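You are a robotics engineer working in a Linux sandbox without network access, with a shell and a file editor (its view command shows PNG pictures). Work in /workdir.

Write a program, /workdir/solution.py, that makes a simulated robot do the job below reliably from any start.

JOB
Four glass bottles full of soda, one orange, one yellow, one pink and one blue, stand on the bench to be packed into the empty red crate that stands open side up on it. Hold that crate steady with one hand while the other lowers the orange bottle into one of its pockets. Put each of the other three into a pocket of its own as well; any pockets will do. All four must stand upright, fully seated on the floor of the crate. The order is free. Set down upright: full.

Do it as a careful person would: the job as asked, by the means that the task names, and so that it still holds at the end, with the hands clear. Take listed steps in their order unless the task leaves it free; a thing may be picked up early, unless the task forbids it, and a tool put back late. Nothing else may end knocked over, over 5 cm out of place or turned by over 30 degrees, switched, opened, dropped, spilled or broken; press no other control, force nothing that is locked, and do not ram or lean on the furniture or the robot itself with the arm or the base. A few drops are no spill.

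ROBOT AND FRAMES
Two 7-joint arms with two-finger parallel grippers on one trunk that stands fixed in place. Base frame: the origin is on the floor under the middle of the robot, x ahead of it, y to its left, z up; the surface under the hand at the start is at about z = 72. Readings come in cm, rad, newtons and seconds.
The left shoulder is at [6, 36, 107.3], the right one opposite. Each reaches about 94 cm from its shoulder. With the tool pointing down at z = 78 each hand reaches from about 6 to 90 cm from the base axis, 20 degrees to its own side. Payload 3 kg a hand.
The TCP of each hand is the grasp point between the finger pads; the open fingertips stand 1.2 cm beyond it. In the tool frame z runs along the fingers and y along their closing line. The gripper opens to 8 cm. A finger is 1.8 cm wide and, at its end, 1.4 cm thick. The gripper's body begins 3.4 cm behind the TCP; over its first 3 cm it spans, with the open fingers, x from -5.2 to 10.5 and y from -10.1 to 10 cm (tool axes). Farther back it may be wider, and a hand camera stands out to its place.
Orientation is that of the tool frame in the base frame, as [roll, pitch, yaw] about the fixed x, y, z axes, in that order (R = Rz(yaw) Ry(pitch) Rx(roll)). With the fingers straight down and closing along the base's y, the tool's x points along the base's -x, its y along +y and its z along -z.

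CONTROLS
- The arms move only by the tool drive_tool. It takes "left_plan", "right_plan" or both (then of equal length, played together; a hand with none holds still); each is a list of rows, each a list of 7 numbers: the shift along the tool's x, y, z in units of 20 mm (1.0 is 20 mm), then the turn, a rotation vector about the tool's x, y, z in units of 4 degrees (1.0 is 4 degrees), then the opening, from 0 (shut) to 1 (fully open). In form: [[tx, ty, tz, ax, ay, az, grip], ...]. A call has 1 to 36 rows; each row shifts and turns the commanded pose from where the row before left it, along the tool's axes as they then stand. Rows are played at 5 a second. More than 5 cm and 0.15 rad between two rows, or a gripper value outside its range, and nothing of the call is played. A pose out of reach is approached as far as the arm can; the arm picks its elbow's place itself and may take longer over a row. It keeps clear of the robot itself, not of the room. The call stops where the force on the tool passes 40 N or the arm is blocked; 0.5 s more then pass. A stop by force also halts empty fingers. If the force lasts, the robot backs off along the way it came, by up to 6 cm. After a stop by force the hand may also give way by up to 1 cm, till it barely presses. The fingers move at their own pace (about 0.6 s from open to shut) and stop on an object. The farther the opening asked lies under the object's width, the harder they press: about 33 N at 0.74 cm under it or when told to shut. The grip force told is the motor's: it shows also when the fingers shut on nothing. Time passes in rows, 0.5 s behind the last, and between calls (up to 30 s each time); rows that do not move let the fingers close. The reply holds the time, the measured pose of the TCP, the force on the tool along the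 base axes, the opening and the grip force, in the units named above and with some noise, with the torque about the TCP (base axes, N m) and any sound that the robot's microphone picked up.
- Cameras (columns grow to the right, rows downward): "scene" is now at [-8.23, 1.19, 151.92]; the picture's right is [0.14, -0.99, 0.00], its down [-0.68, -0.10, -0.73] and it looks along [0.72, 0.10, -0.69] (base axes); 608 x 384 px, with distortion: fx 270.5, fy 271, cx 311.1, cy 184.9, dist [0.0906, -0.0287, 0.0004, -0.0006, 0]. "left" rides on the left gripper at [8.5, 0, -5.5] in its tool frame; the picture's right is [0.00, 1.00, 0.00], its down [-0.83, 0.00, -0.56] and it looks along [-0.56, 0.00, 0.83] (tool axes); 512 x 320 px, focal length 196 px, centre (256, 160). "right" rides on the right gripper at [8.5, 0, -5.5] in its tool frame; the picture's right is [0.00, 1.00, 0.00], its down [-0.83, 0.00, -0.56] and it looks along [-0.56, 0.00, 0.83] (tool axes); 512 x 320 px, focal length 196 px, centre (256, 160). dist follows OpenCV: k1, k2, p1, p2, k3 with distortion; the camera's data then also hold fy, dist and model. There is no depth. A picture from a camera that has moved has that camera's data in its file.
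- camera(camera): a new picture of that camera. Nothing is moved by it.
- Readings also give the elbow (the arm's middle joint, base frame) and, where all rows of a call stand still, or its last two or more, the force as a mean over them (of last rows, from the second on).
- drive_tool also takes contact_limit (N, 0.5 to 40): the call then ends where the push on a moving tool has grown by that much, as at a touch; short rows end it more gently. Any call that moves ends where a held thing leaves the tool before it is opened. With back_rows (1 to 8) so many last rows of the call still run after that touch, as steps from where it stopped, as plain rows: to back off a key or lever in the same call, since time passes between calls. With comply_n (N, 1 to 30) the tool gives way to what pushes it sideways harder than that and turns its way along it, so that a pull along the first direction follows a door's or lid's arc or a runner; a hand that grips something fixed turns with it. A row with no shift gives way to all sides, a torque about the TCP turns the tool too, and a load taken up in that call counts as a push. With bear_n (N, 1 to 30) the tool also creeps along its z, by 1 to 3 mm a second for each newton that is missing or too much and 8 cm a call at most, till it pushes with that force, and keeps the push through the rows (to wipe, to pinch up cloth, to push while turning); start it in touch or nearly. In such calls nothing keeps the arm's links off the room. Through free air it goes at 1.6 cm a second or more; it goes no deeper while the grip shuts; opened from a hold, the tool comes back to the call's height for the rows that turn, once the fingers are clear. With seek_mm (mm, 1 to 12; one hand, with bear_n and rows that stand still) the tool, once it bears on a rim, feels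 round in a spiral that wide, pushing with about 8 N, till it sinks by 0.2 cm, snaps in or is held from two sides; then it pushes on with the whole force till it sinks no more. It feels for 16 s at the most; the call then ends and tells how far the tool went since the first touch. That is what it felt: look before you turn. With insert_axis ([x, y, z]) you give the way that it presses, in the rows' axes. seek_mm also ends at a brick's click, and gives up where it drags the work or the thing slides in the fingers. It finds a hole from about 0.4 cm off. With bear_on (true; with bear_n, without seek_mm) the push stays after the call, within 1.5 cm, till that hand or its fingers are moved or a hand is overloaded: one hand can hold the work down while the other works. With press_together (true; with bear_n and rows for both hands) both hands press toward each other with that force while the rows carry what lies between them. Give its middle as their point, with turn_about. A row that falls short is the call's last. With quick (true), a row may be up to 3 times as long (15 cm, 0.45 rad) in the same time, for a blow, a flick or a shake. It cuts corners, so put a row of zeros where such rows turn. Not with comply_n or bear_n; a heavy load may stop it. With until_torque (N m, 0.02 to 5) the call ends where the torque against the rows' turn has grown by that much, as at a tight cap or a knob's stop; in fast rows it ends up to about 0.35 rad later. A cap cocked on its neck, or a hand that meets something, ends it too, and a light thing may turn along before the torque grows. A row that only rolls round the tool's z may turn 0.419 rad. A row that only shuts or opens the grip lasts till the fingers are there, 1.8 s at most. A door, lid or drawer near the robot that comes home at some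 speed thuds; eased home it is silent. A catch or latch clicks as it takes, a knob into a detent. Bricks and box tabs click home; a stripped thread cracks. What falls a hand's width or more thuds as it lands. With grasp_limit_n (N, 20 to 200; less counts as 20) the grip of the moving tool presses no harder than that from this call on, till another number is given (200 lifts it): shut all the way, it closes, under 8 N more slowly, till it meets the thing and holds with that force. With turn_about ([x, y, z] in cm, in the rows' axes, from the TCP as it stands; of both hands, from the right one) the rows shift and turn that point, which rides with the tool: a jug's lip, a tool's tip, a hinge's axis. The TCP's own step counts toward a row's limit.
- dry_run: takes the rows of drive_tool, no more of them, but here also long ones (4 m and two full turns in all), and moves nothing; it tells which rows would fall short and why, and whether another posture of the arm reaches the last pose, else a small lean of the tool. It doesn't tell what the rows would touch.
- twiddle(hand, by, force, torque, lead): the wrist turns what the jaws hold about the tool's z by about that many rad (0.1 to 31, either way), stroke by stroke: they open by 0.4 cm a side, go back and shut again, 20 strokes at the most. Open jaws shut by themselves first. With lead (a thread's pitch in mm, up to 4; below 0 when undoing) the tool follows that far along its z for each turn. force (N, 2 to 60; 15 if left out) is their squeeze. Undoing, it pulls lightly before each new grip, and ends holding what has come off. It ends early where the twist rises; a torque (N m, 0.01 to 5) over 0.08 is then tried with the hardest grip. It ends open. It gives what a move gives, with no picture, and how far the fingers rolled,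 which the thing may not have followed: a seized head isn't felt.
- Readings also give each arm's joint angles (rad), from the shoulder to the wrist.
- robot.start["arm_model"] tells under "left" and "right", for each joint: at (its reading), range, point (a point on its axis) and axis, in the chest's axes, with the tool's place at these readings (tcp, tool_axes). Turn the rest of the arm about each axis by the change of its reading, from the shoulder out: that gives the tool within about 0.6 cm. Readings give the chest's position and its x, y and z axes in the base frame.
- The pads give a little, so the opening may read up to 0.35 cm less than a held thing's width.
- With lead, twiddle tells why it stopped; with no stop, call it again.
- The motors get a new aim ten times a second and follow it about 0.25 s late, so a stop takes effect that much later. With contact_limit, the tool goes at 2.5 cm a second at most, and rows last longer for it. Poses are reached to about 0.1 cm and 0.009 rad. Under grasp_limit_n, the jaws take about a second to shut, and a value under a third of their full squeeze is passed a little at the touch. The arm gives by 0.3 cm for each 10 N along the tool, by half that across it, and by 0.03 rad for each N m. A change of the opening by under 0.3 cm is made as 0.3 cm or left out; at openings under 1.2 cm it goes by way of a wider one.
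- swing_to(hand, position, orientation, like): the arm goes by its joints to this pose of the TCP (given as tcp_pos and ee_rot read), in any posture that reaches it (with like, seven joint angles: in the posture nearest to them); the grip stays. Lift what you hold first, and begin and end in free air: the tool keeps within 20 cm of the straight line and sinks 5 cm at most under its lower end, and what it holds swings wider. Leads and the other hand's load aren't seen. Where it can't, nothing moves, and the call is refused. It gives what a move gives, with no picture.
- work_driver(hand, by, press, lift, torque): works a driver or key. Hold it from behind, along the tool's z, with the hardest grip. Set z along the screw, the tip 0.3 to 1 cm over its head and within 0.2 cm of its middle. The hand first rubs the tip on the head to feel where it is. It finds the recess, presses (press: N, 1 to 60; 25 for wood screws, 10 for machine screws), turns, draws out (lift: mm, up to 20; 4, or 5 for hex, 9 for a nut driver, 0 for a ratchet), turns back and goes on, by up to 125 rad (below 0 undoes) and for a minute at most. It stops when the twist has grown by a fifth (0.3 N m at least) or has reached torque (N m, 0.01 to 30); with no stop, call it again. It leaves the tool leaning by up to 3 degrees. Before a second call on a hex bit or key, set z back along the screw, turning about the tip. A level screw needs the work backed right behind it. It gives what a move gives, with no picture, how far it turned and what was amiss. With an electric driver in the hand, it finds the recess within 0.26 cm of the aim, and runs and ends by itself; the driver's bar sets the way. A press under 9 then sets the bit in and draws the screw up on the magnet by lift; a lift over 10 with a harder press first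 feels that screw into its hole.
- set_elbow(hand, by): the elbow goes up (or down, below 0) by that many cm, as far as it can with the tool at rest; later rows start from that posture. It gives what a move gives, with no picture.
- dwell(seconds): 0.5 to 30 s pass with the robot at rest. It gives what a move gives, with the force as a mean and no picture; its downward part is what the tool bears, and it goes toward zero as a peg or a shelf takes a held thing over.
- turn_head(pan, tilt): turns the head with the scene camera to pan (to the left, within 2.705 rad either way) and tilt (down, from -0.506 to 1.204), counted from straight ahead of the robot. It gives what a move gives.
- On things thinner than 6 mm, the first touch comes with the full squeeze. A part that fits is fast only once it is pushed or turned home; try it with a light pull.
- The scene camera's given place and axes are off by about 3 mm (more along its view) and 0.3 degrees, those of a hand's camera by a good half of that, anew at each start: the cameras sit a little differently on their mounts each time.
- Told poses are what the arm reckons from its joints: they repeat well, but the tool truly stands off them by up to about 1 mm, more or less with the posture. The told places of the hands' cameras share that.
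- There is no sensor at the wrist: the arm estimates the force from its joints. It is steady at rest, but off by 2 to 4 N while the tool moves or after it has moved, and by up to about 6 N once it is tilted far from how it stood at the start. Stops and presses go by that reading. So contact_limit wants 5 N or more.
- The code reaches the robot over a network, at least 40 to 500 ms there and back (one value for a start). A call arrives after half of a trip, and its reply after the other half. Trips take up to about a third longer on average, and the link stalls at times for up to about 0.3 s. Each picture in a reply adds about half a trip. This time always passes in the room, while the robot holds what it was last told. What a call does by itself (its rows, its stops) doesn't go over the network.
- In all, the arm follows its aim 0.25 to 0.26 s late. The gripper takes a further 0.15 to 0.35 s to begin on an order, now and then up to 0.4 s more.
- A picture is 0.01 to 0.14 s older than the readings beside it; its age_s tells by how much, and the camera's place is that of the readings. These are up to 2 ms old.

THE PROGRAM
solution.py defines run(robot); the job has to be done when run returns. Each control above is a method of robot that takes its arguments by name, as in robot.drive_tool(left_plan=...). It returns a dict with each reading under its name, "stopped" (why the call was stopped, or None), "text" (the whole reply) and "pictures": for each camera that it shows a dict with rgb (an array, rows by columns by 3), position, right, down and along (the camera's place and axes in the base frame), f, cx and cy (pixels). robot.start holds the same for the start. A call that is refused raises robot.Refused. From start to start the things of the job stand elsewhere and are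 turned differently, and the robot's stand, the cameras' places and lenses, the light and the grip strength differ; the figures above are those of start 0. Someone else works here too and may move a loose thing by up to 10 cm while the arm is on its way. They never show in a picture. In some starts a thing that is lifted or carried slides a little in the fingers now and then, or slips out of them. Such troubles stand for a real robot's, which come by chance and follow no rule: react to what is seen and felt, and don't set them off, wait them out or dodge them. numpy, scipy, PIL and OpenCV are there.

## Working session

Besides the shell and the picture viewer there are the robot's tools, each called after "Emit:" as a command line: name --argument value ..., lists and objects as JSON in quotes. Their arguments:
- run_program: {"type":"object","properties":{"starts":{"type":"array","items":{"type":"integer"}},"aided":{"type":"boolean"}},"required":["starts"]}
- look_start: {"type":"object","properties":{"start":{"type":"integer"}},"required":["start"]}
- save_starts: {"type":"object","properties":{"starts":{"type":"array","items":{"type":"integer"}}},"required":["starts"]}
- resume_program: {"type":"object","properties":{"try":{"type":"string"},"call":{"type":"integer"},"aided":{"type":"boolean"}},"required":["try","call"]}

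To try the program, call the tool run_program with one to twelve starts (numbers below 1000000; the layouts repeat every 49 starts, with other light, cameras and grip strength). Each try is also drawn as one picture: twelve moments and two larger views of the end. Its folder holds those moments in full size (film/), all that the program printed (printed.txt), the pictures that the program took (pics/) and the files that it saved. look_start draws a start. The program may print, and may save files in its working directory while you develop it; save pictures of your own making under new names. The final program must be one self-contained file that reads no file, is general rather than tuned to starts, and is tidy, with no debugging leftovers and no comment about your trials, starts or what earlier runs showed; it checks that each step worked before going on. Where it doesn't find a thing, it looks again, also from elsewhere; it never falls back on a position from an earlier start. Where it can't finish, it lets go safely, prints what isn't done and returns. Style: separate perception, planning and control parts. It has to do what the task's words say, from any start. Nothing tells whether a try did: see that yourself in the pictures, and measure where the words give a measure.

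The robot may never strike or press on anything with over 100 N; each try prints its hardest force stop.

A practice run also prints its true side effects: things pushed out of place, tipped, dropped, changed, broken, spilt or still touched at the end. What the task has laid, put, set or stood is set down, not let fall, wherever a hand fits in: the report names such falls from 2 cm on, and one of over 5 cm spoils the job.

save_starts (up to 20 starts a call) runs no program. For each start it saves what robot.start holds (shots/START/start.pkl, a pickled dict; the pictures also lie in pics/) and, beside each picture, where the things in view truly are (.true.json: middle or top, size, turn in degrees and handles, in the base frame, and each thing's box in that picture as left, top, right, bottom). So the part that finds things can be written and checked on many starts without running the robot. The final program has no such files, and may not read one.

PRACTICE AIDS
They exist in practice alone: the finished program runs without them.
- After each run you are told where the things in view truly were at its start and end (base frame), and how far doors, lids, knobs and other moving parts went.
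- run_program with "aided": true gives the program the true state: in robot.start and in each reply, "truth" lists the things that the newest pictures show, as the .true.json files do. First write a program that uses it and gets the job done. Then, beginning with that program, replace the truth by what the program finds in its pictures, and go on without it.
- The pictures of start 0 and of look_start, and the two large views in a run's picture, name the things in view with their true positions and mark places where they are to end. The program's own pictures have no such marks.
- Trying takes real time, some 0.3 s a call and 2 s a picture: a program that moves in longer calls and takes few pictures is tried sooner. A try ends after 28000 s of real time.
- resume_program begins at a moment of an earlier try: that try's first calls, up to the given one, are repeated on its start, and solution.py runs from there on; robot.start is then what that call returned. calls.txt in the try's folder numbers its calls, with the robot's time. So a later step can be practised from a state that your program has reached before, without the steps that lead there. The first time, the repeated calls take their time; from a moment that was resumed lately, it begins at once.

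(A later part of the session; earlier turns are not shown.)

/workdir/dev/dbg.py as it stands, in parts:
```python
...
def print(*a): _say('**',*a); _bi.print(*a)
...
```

Emit:
run_program --starts '[2450,2501,2552,2603,2654,2705,2756,2807,2858,2909,2960,3011]'

```text
start 2450: the program ran to its end; ended at 345 s after 172 calls; force stops 0; side effects: none; picture: runs/015_start2450/film.png
truly, at the start (base frame, cm): spare crate middle [59.5, 7.8, 89.5], turned 2.0 degrees; full orange soda middle [48.0, 33.0, 83.4], turned -90.0 degrees; full lemon soda middle [57.3, 42.5, 83.4], turned 26.0 degrees; full rose soda middle [48.0, -28.0, 83.4], turned -90.0 degrees; full blueberry soda middle [63.8, -23.9, 83.4], turned 77.0 degrees
truly, at the end (base frame, cm): spare crate middle [59.5, 7.8, 89.5], turned 2.0 degrees; full orange soda middle [69.6, 11.6, 84.2], turned -64.0 degrees; full lemon soda middle [55.9, 4.3, 84.2], turned -37.0 degrees; full rose soda middle [55.9, 11.2, 84.2], turned -89.0 degrees; full blueberry soda middle [62.7, 11.4, 84.2], turned 79.0 degrees
truly, parts that move: marble slides from 0 (shut) to 53 (open) mm: 53 at the start, 53 to 53 on the way, 53 at the end
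The orange bottle stands in pocket (4, 2).
The yellow bottle stands in pocket (2, 1).
The pink bottle stands in pocket (2, 2).
The blue bottle stands in pocket (3, 2).
All four are packed.

start 2501: the program ran to its end; ended at 337 s after 175 calls; force stops 0; side effects: none; picture: runs/015_start2501/film.png
truly, at the start (base frame, cm): spare crate middle [58.3, 9.5, 89.5], turned -3.0 degrees; full orange soda middle [64.0, 43.0, 83.4], turned -110.0 degrees; full lemon soda middle [64.0, 33.0, 83.4], turned -90.0 degrees; full rose soda middle [45.3, -26.9, 83.4], turned -49.0 degrees; full blueberry soda middle [64.0, -28.0, 83.4], turned -90.0 degrees
truly, at the end (base frame, cm): spare crate middle [58.3, 9.5, 89.5], turned -3.0 degrees; full orange soda middle [48.4, 13.6, 84.2], turned 156.0 degrees; full lemon soda middle [54.7, 6.7, 84.2], turned -80.0 degrees; full rose soda middle [55.1, 13.3, 84.2], turned -46.0 degrees; full blueberry soda middle [61.9, 12.6, 84.2], turned -87.0 degrees
truly, parts that move: marble slides from 0 (shut) to 53 (open) mm: 53 at the start, 53 to 53 on the way, 53 at the end
The orange bottle stands in pocket (1, 2).
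The yellow bottle stands in pocket (2, 1).
The pink bottle stands in pocket (2, 2).
The blue bottle stands in pocket (3, 2).
All four are packed.

start 2552: the program ran to its end; ended at 383 s after 171 calls; force stops 0; side effects: none; picture: runs/015_start2552/film.png
truly, at the start (base frame, cm): spare crate middle [64.0, -2.0, 89.5], turned -90.0 degrees; full orange soda middle [43.1, 24.8, 83.4], turned 14.0 degrees; full lemon soda middle [60.0, 31.5, 83.4], turned 12.0 degrees; full rose soda middle [48.0, -33.0, 83.4], turned -90.0 degrees; full blueberry soda middle [62.0, -45.6, 83.4], turned 135.0 degrees; marble middle [48.0, -33.0, 92.3], slid to 5.3 (shut 0.0, open 5.3)
truly, at the end (base frame, cm): spare crate middle [63.9, -2.3, 89.5], turned -91.0 degrees; full orange soda middle [67.1, 1.1, 84.2], turned 13.0 degrees; full lemon soda middle [67.2, -5.8, 84.2], turned 20.0 degrees; full rose soda middle [60.5, 1.0, 84.2], turned -85.0 degrees; full blueberry soda middle [60.5, -5.9, 84.2], turned 145.0 degrees
truly, parts that move: marble slides from 0 (shut) to 53 (open) mm: 53 at the start, 53 to 53 on the way, 53 at the end
The orange bottle stands in pocket (2, 2).
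The yellow bottle stands in pocket (3, 2).
The pink bottle stands in pocket (2, 1).
The blue bottle stands in pocket (3, 1).
All four are packed.

start 2603: the program ran to its end; ended at 371 s after 170 calls; force stops 0; side effects: none; picture: runs/015_start2603/film.png
truly, at the start (base frame, cm): spare crate middle [55.6, -5.8, 89.5], turned -10.0 degrees; full orange soda middle [53.4, 36.7, 83.4], turned -96.0 degrees; full lemon soda middle [84.1, 40.1, 83.4], turned -107.0 degrees; full rose soda middle [43.2, -33.0, 83.4], turned -179.0 degrees; full blueberry soda middle [57.8, -43.5, 83.4], turned -117.0 degrees
truly, at the end (base frame, cm): spare crate middle [55.6, -5.9, 89.5], turned -10.0 degrees; full orange soda middle [46.3, -0.6, 84.2], turned -100.0 degrees; full lemon soda middle [51.7, -8.4, 84.2], turned -101.0 degrees; full rose soda middle [53.0, -2.1, 84.2], turned -175.0 degrees; full blueberry soda middle [59.7, -3.5, 84.2], turned -115.0 degrees
truly, parts that move: marble slides from 0 (shut) to 53 (open) mm: 53 at the start, 53 to 53 on the way, 53 at the end
The orange bottle stands in pocket (1, 2).
The yellow bottle stands in pocket (2, 1).
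The pink bottle stands in pocket (2, 2).
The blue bottle stands in pocket (3, 2).
All four are packed.

start 2654: the program ran to its end; ended at 362 s after 169 calls; force stops 0; side effects: none; picture: runs/015_start2654/film.png
truly, at the start (base frame, cm): spare crate middle [68.3, -4.6, 89.5], turned 90.0 degrees; full orange soda middle [49.7, 27.6, 83.4], turned -88.0 degrees; full lemon soda middle [76.0, 31.7, 83.4], turned -67.0 degrees; full rose soda middle [48.1, -53.2, 83.4], turned 87.0 degrees; full blueberry soda middle [64.4, -53.0, 83.4], turned 71.0 degrees
truly, at the end (base frame, cm): spare crate middle [68.3, -4.7, 89.5], turned 90.0 degrees; full orange soda middle [64.9, 5.3, 84.2], turned -81.0 degrees; full lemon soda middle [65.1, -1.5, 84.2], turned -63.0 degrees; full rose soda middle [71.4, -8.3, 84.2], turned 88.0 degrees; full blueberry soda middle [71.5, -1.4, 84.2], turned 72.0 degrees
truly, parts that move: marble slides from 0 (shut) to 53 (open) mm: 53 at the start, 53 to 53 on the way, 53 at the end
The orange bottle stands in pocket (1, 1).
The yellow bottle stands in pocket (2, 1).
The pink bottle stands in pocket (3, 2).
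The blue bottle stands in pocket (2, 2).
All four are packed.

start 2705: the program ran to its end; ended at 353 s after 170 calls; force stops 0; side effects: none; picture: runs/015_start2705/film.png
truly, at the start (base frame, cm): spare crate middle [58.5, -1.9, 89.5], turned -72.0 degrees; full orange soda middle [53.0, 28.0, 83.4], turned -90.0 degrees; full lemon soda middle [52.4, 39.2, 83.4], turned 153.0 degrees; full rose soda middle [56.0, -46.0, 83.4], turned -179.0 degrees; full blueberry soda middle [65.8, -47.8, 83.4], turned -34.0 degrees
truly, at the end (base frame, cm): spare crate middle [58.5, -1.9, 89.5], turned -72.0 degrees; full orange soda middle [60.6, 2.7, 84.2], turned -56.0 degrees; full lemon soda middle [52.1, 6.9, 84.2], turned 158.0 degrees; full rose soda middle [62.6, -4.1, 84.2], turned -176.0 degrees; full blueberry soda middle [56.2, -6.0, 84.2], turned -33.0 degrees
truly, parts that move: marble slides from 0 (shut) to 53 (open) mm: 53 at the start, 53 to 53 on the way, 53 at the end
The orange bottle stands in pocket (2, 2).
The yellow bottle stands in pocket (1, 1).
The pink bottle stands in pocket (3, 2).
The blue bottle stands in pocket (3, 1).
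All four are packed.

start 2756: the program ran to its end; ended at 572 s after 240 calls; force stops 0; side effects: none; picture: runs/015_start2756/film.png
truly, at the start (base frame, cm): spare crate middle [64.0, -2.0, 89.5], turned -90.0 degrees; full orange soda middle [44.2, 23.7, 83.4], turned -7.0 degrees; full lemon soda middle [64.0, 28.0, 83.4], turned -90.0 degrees; full rose soda middle [53.8, -51.2, 83.4], turned 45.0 degrees; full blueberry soda middle [64.0, -33.0, 83.4], turned -90.0 degrees
truly, at the end (base frame, cm): spare crate middle [64.0, -2.1, 89.5], turned -90.0 degrees; full orange soda middle [60.9, 8.1, 84.2], turned 133.0 degrees; full lemon soda middle [60.7, -5.2, 84.2], turned -114.0 degrees; full rose soda middle [67.2, 1.3, 84.2], turned 44.0 degrees; full blueberry soda middle [67.2, -5.8, 84.2], turned -135.0 degrees
truly, parts that move: marble slides from 0 (shut) to 53 (open) mm: 53 at the start, 53 to 53 on the way, 53 at the end
The orange bottle stands in pocket (1, 1).
Setback: the left hand didn't get through: stopped in row 8 (left hand): the held thing left the tool; the commanded pose is now the measured one.
Setback: the yellow bottle slid in the jaws.
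The yellow bottle stands in pocket (3, 1).
The pink bottle stands in pocket (2, 2).
The blue bottle stands in pocket (3, 2).
All four are packed.

start 2807: the program ran to its end; ended at 358 s after 166 calls; force stops 0; side effects: none; picture: runs/015_start2807/film.png
truly, at the start (base frame, cm): spare crate middle [67.3, -0.8, 89.5], turned 94.0 degrees; full orange soda middle [53.0, 28.0, 83.4], turned -90.0 degrees; full lemon soda middle [71.9, 34.4, 83.4], turned 145.0 degrees; full rose soda middle [53.0, -33.0, 83.4], turned -90.0 degrees; full blueberry soda middle [56.4, -41.6, 83.4], turned -6.0 degrees
truly, at the end (base frame, cm): spare crate middle [67.2, -0.9, 89.5], turned 93.0 degrees; full orange soda middle [70.3, 2.8, 84.2], turned -35.0 degrees; full lemon soda middle [63.2, 2.2, 84.2], turned 139.0 degrees; full rose soda middle [63.9, -4.5, 84.2], turned -104.0 degrees; full blueberry soda middle [70.7, -3.9, 84.2], turned -2.0 degrees
truly, parts that move: marble slides from 0 (shut) to 53 (open) mm: 53 at the start, 53 to 53 on the way, 53 at the end
The orange bottle stands in pocket (2, 2).
The yellow bottle stands in pocket (2, 1).
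The pink bottle stands in pocket (3, 1).
The blue bottle stands in pocket (3, 2).
All four are packed.

start 2858: the program ran to its end; ended at 511 s after 270 calls; force stops 0; side effects: none; picture: runs/015_start2858/film.png
truly, at the start (base frame, cm): spare crate middle [60.8, -5.9, 89.5], turned -174.0 degrees; full orange soda middle [46.5, 23.4, 83.4], turned 22.0 degrees; full lemon soda middle [67.1, 24.8, 83.4], turned 93.0 degrees; full rose soda middle [57.5, -31.3, 83.4], turned 84.0 degrees; full blueberry soda middle [66.3, -32.2, 83.4], turned -70.0 degrees
truly, at the end (base frame, cm): spare crate middle [60.6, -6.0, 89.5], turned -174.0 degrees; full orange soda middle [63.9, -2.3, 84.2], turned 23.0 degrees; full lemon soda middle [57.3, -9.7, 84.2], turned 96.0 degrees; full rose soda middle [71.0, -8.5, 84.2], turned 104.0 degrees; full blueberry soda middle [50.0, -3.6, 84.2], turned -74.0 degrees
truly, parts that move: marble slides from 0 (shut) to 53 (open) mm: 53 at the start, 53 to 53 on the way, 53 at the end
The orange bottle stands in pocket (3, 2).
Setback: the left hand didn't get through: stopped in row 10 (left hand): the held thing left the tool; the commanded pose is now the measured one.
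The yellow bottle stands in pocket (2, 1).
Setback: the pink bottle slid in the jaws.
Setback: the pink bottle slid in the jaws.
The pink bottle stands in pocket (4, 1).
The blue bottle stands in pocket (1, 2).
All four are packed.

start 2909: the program ran to its end; ended at 420 s after 171 calls; force stops 0; side effects: none; picture: runs/015_start2909/film.png
truly, at the start (base frame, cm): spare crate middle [51.5, -1.3, 89.5], turned 16.0 degrees; full orange soda middle [39.6, 32.5, 83.4], turned 65.0 degrees; full lemon soda middle [59.0, 28.0, 83.4], turned -90.0 degrees; full rose soda middle [57.9, -46.4, 83.4], turned -77.0 degrees; full blueberry soda middle [42.1, -29.8, 83.4], turned -173.0 degrees; marble middle [42.1, -29.8, 92.3], slid to 5.3 (shut 0.0, open 5.3)
truly, at the end (base frame, cm): spare crate middle [51.5, -1.3, 89.5], turned 16.0 degrees; full orange soda middle [53.6, 3.2, 84.2], turned 69.0 degrees; full lemon soda middle [55.6, -3.7, 84.2], turned -98.0 degrees; full rose soda middle [49.1, -5.5, 84.2], turned -77.0 degrees; full blueberry soda middle [47.3, 0.9, 84.2], turned -177.0 degrees; seat pad middle [66.0, 70.3, 107.3], its own corners [[58.9, 91.4, 107.3], [48.7, 58.0, 107.5], [72.4, 49.9, 107.3], [82.6, 83.3, 107.4]], 100% lying open
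truly, parts that move: marble slides from 0 (shut) to 53 (open) mm: 53 at the start, 53 to 53 on the way, 53 at the end
The orange bottle stands in pocket (3, 2).
The yellow bottle stands in pocket (3, 1).
The pink bottle stands in pocket (2, 1).
The blue bottle stands in pocket (2, 2).
All four are packed.

start 2960: the program ran to its end; ended at 391 s after 168 calls; force stops 0; side effects: none; picture: runs/015_start2960/film.png
truly, at the start (base frame, cm): spare crate middle [65.1, -5.3, 89.5], turned -89.0 degrees; full orange soda middle [42.3, 22.3, 83.4], turned 0.0 degrees; full lemon soda middle [78.8, 39.3, 83.4], turned 83.0 degrees; full rose soda middle [42.6, -20.7, 83.4], turned 91.0 degrees; full blueberry soda middle [52.6, -45.1, 83.4], turned 81.0 degrees
truly, at the end (base frame, cm): spare crate middle [65.2, -5.5, 89.5], turned -90.0 degrees; full orange soda middle [61.6, 4.9, 84.2], turned 0.0 degrees; full lemon soda middle [68.4, -1.8, 84.2], turned 86.0 degrees; full rose soda middle [68.6, 4.5, 84.2], turned 137.0 degrees; full blueberry soda middle [68.5, -9.0, 84.2], turned 79.0 degrees
truly, parts that move: marble slides from 0 (shut) to 53 (open) mm: 53 at the start, 53 to 53 on the way, 53 at the end
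The orange bottle stands in pocket (1, 1).
The yellow bottle stands in pocket (2, 2).
The pink bottle stands in pocket (1, 2).
The blue bottle stands in pocket (3, 2).
All four are packed.

start 3011: the program ran to its end; ended at 356 s after 172 calls; force stops 0; side effects: none; picture: runs/015_start3011/film.png
truly, at the start (base frame, cm): spare crate middle [58.6, -6.0, 89.5], turned 86.0 degrees; full orange soda middle [60.8, 33.8, 83.4], turned -176.0 degrees; full lemon soda middle [46.7, 36.9, 83.4], turned -75.0 degrees; full rose soda middle [37.4, -24.1, 83.4], turned -89.0 degrees; full blueberry soda middle [45.3, -45.0, 83.4], turned 150.0 degrees; marble middle [37.4, -24.1, 92.3], slid to 5.3 (shut 0.0, open 5.3)
truly, at the end (base frame, cm): spare crate middle [58.6, -5.9, 89.5], turned 86.0 degrees; full orange soda middle [55.8, 4.3, 84.2], turned -180.0 degrees; full lemon soda middle [61.9, -3.1, 84.2], turned -83.0 degrees; full rose soda middle [55.7, -2.6, 84.2], turned 52.0 degrees; full blueberry soda middle [61.7, -9.5, 84.2], turned 149.0 degrees; seat pad middle [66.0, 70.3, 107.3], its own corners [[58.9, 91.4, 107.3], [48.7, 58.0, 107.5], [72.4, 49.9, 107.3], [82.6, 83.3, 107.4]], 100% lying open
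truly, parts that move: marble slides from 0 (shut) to 53 (open) mm: 53 at the start, 53 to 53 on the way, 53 at the end
The orange bottle stands in pocket (4, 2).
The yellow bottle stands in pocket (3, 1).
The pink bottle stands in pocket (3, 2).
The blue bottle stands in pocket (2, 1).
All four are packed.
```

```bash
cd /workdir && md5sum solution.py && ls runs/015_start2756 && python3 - <<'EOF'
import numpy as np
E={2450:((59.5,7.8,2),[(69.6,11.6),(55.9,4.3),(55.9,11.2),(62.7,11.4)]),
2501:((58.3,9.5,-3),[(48.4,13.6),(54.7,6.7),(55.1,13.3),(61.9,12.6)]),
2552:((63.9,-2.3,-91),[(67.1,1.1),(67.2,-5.8),(60.5,1.0),(60.5,-5.9)]),
2603:((55.6,-5.9,-10),[(46.3,-0.6),(51.7,-8.4),(53.0,-2.1),(59.7,-3.5)]),
2654:((68.3,-4.7,90),[(64.9,5.3),(65.1,-1.5),(71.4,-8.3),(71.5,-1.4)]),
2705:((58.5,-1.9,-72),[(60.6,2.7),(52.1,6.9),(62.6,-4.1),(56.2,-6.0)]),
2756:((64.0,-2.1,-90),[(60.9,8.1),(60.7,-5.2),(67.2,1.3),(67.2,-5.8)]),
2807:((67.2,-0.9,93),[(70.3,2.8),(63.2,2.2),(63.9,-4.5),(70.7,-3.9)]),
2858:((60.6,-6.0,-174),[(63.9,-2.3),(57.3,-9.7),(71.0,-8.5),(50.0,-3.6)]),
2909:((51.5,-1.3,16),[(53.6,3.2),(55.6,-3.7),(49.1,-5.5),(47.3,0.9)]),
2960:((65.2,-5.5,-90),[(61.6,4.9),(68.4,-1.8),(68.6,4.5),(68.5,-9.0)]),
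3011:((58.6,-5.9,86),[(55.8,4.3),(61.9,-3.1),(55.7,-2.6),(61.7,-9.5)])}
for k,((x,y,a),B) in E.items():
    a=np.radians(a); R=np.array([[np.cos(a),np.sin(a)],[-np.sin(a),np.cos(a)]])
    g=(np.array(B)-[x,y])@R.T/6.8+[2.5,1.5]; p=np.round(g)
    print(k,'distinct pockets',len({tuple(r) for r in p}),'max off pocket middle %.2f cm'%(np.abs(g-p).max()*6.8))
EOF
for s in 2756 2858; do grep -n -i -B1 -A1 "left the tool\|thud" runs/015_start$s/calls.txt | cut -c1-260; done; grep -il "thud\|crack\|shatter" runs/015_*/calls.txt runs/015_*/printed.txt; head -5 runs/015_start2756/calls.txt | cut -c1-200
```

```text
2f261d1caa41605f501afc6a42abe1b9  solution.py
calls.txt
film
film.png
pics
printed.txt
solution.py
2450 distinct pockets 4 max off pocket middle 0.32 cm
2501 distinct pockets 4 max off pocket middle 0.42 cm
2552 distinct pockets 4 max off pocket middle 0.26 cm
2603 distinct pockets 4 max off pocket middle 0.32 cm
2654 distinct pockets 4 max off pocket middle 0.30 cm
2705 distinct pockets 4 max off pocket middle 0.33 cm
2756 distinct pockets 4 max off pocket middle 0.30 cm
2807 distinct pockets 4 max off pocket middle 0.43 cm
2858 distinct pockets 4 max off pocket middle 0.27 cm
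2909 distinct pockets 4 max off pocket middle 0.35 cm
2960 distinct pockets 4 max off pocket middle 0.30 cm
3011 distinct pockets 4 max off pocket middle 0.38 cm
1 3.7 s drive_tool
2 6.9 s drive_tool
3 7.3 s camera
4 8.0 s camera
5 8.7 s camera
```

View /workdir/runs/015_start2756/film.png

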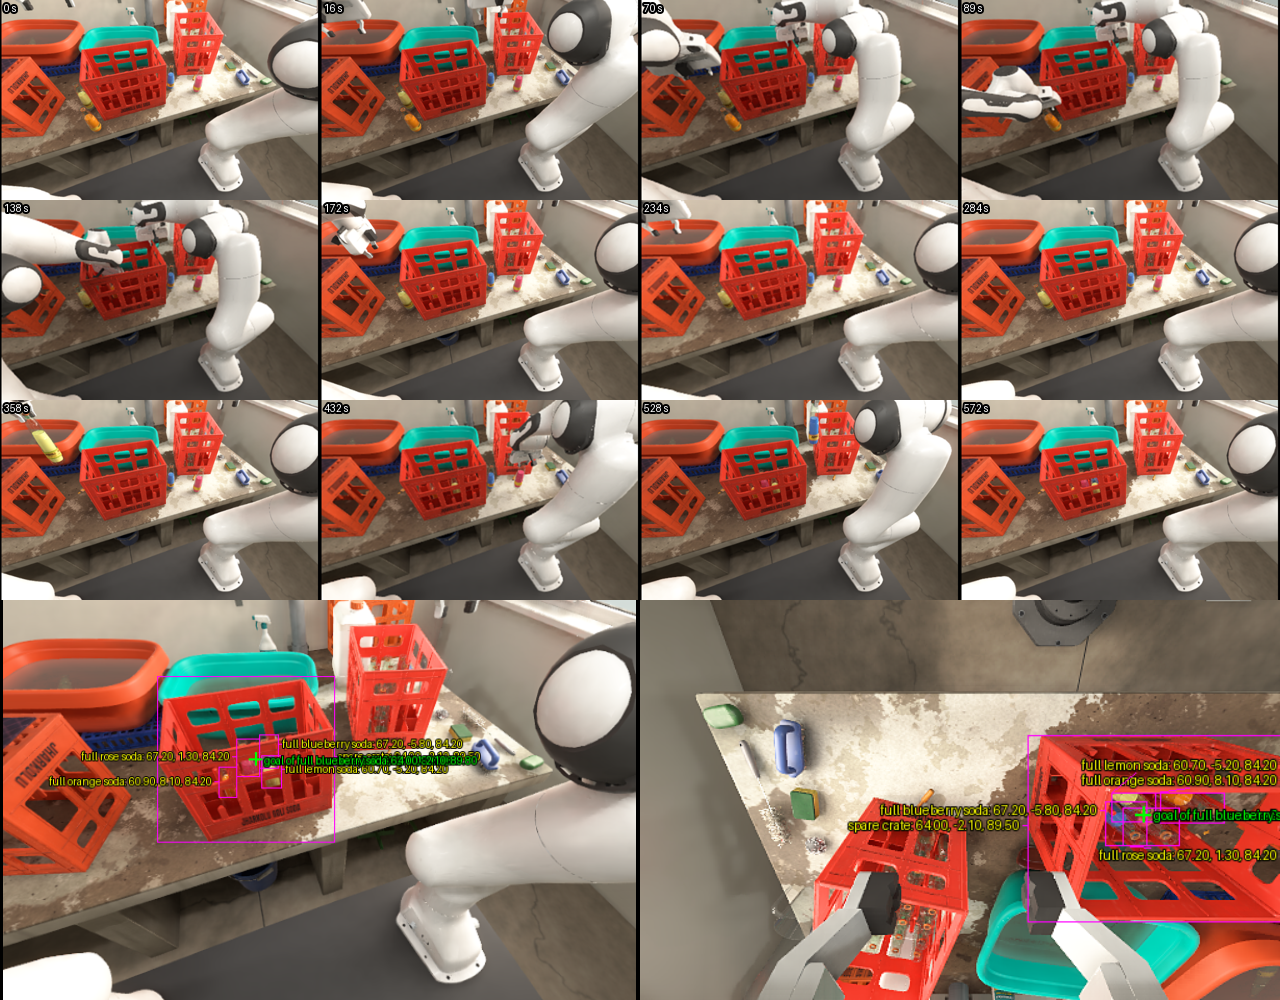

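View /workdir/runs/015_start2858/film.png

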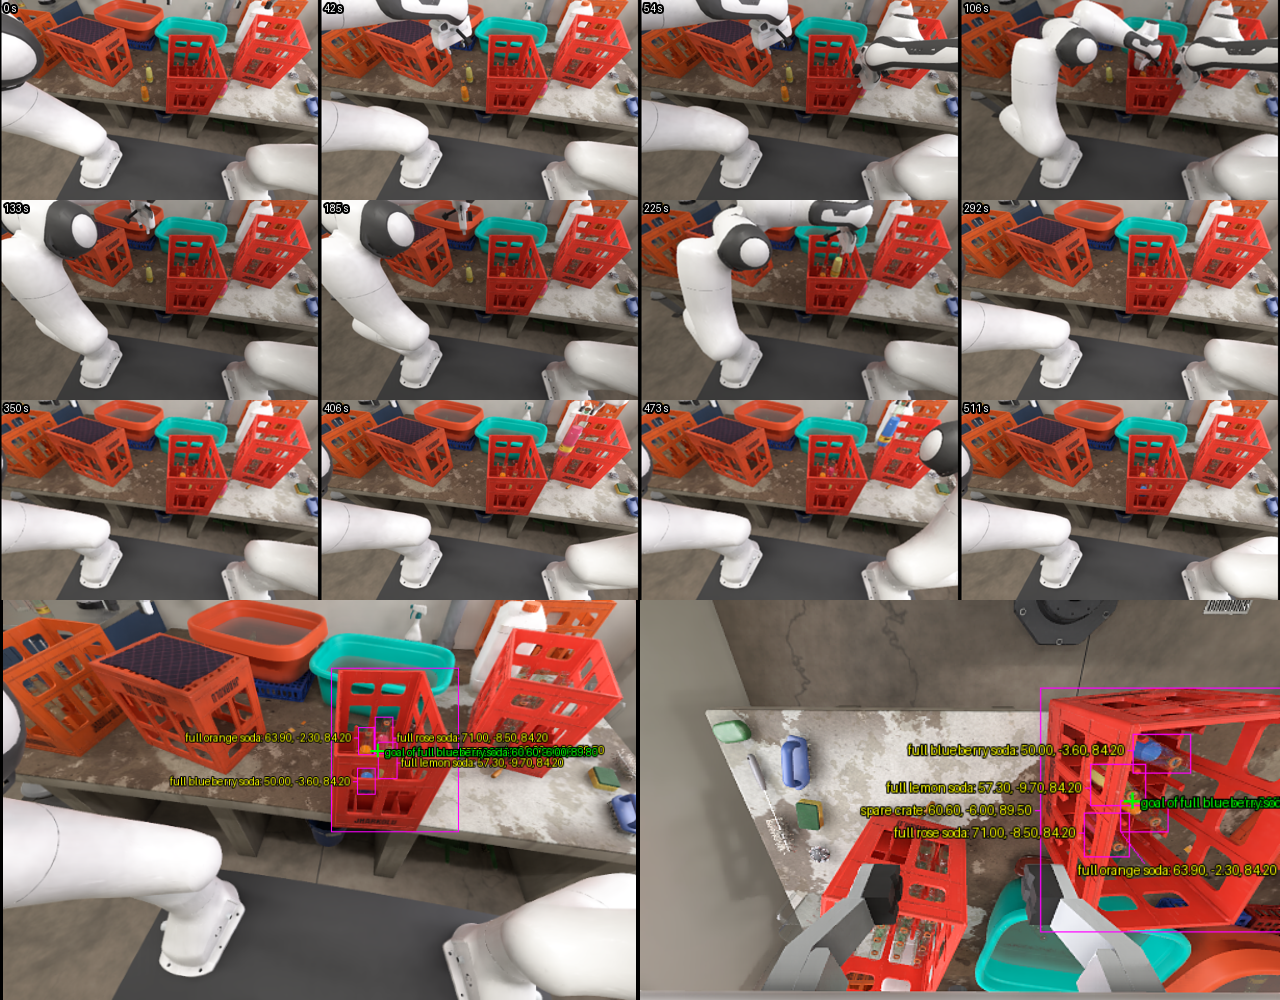

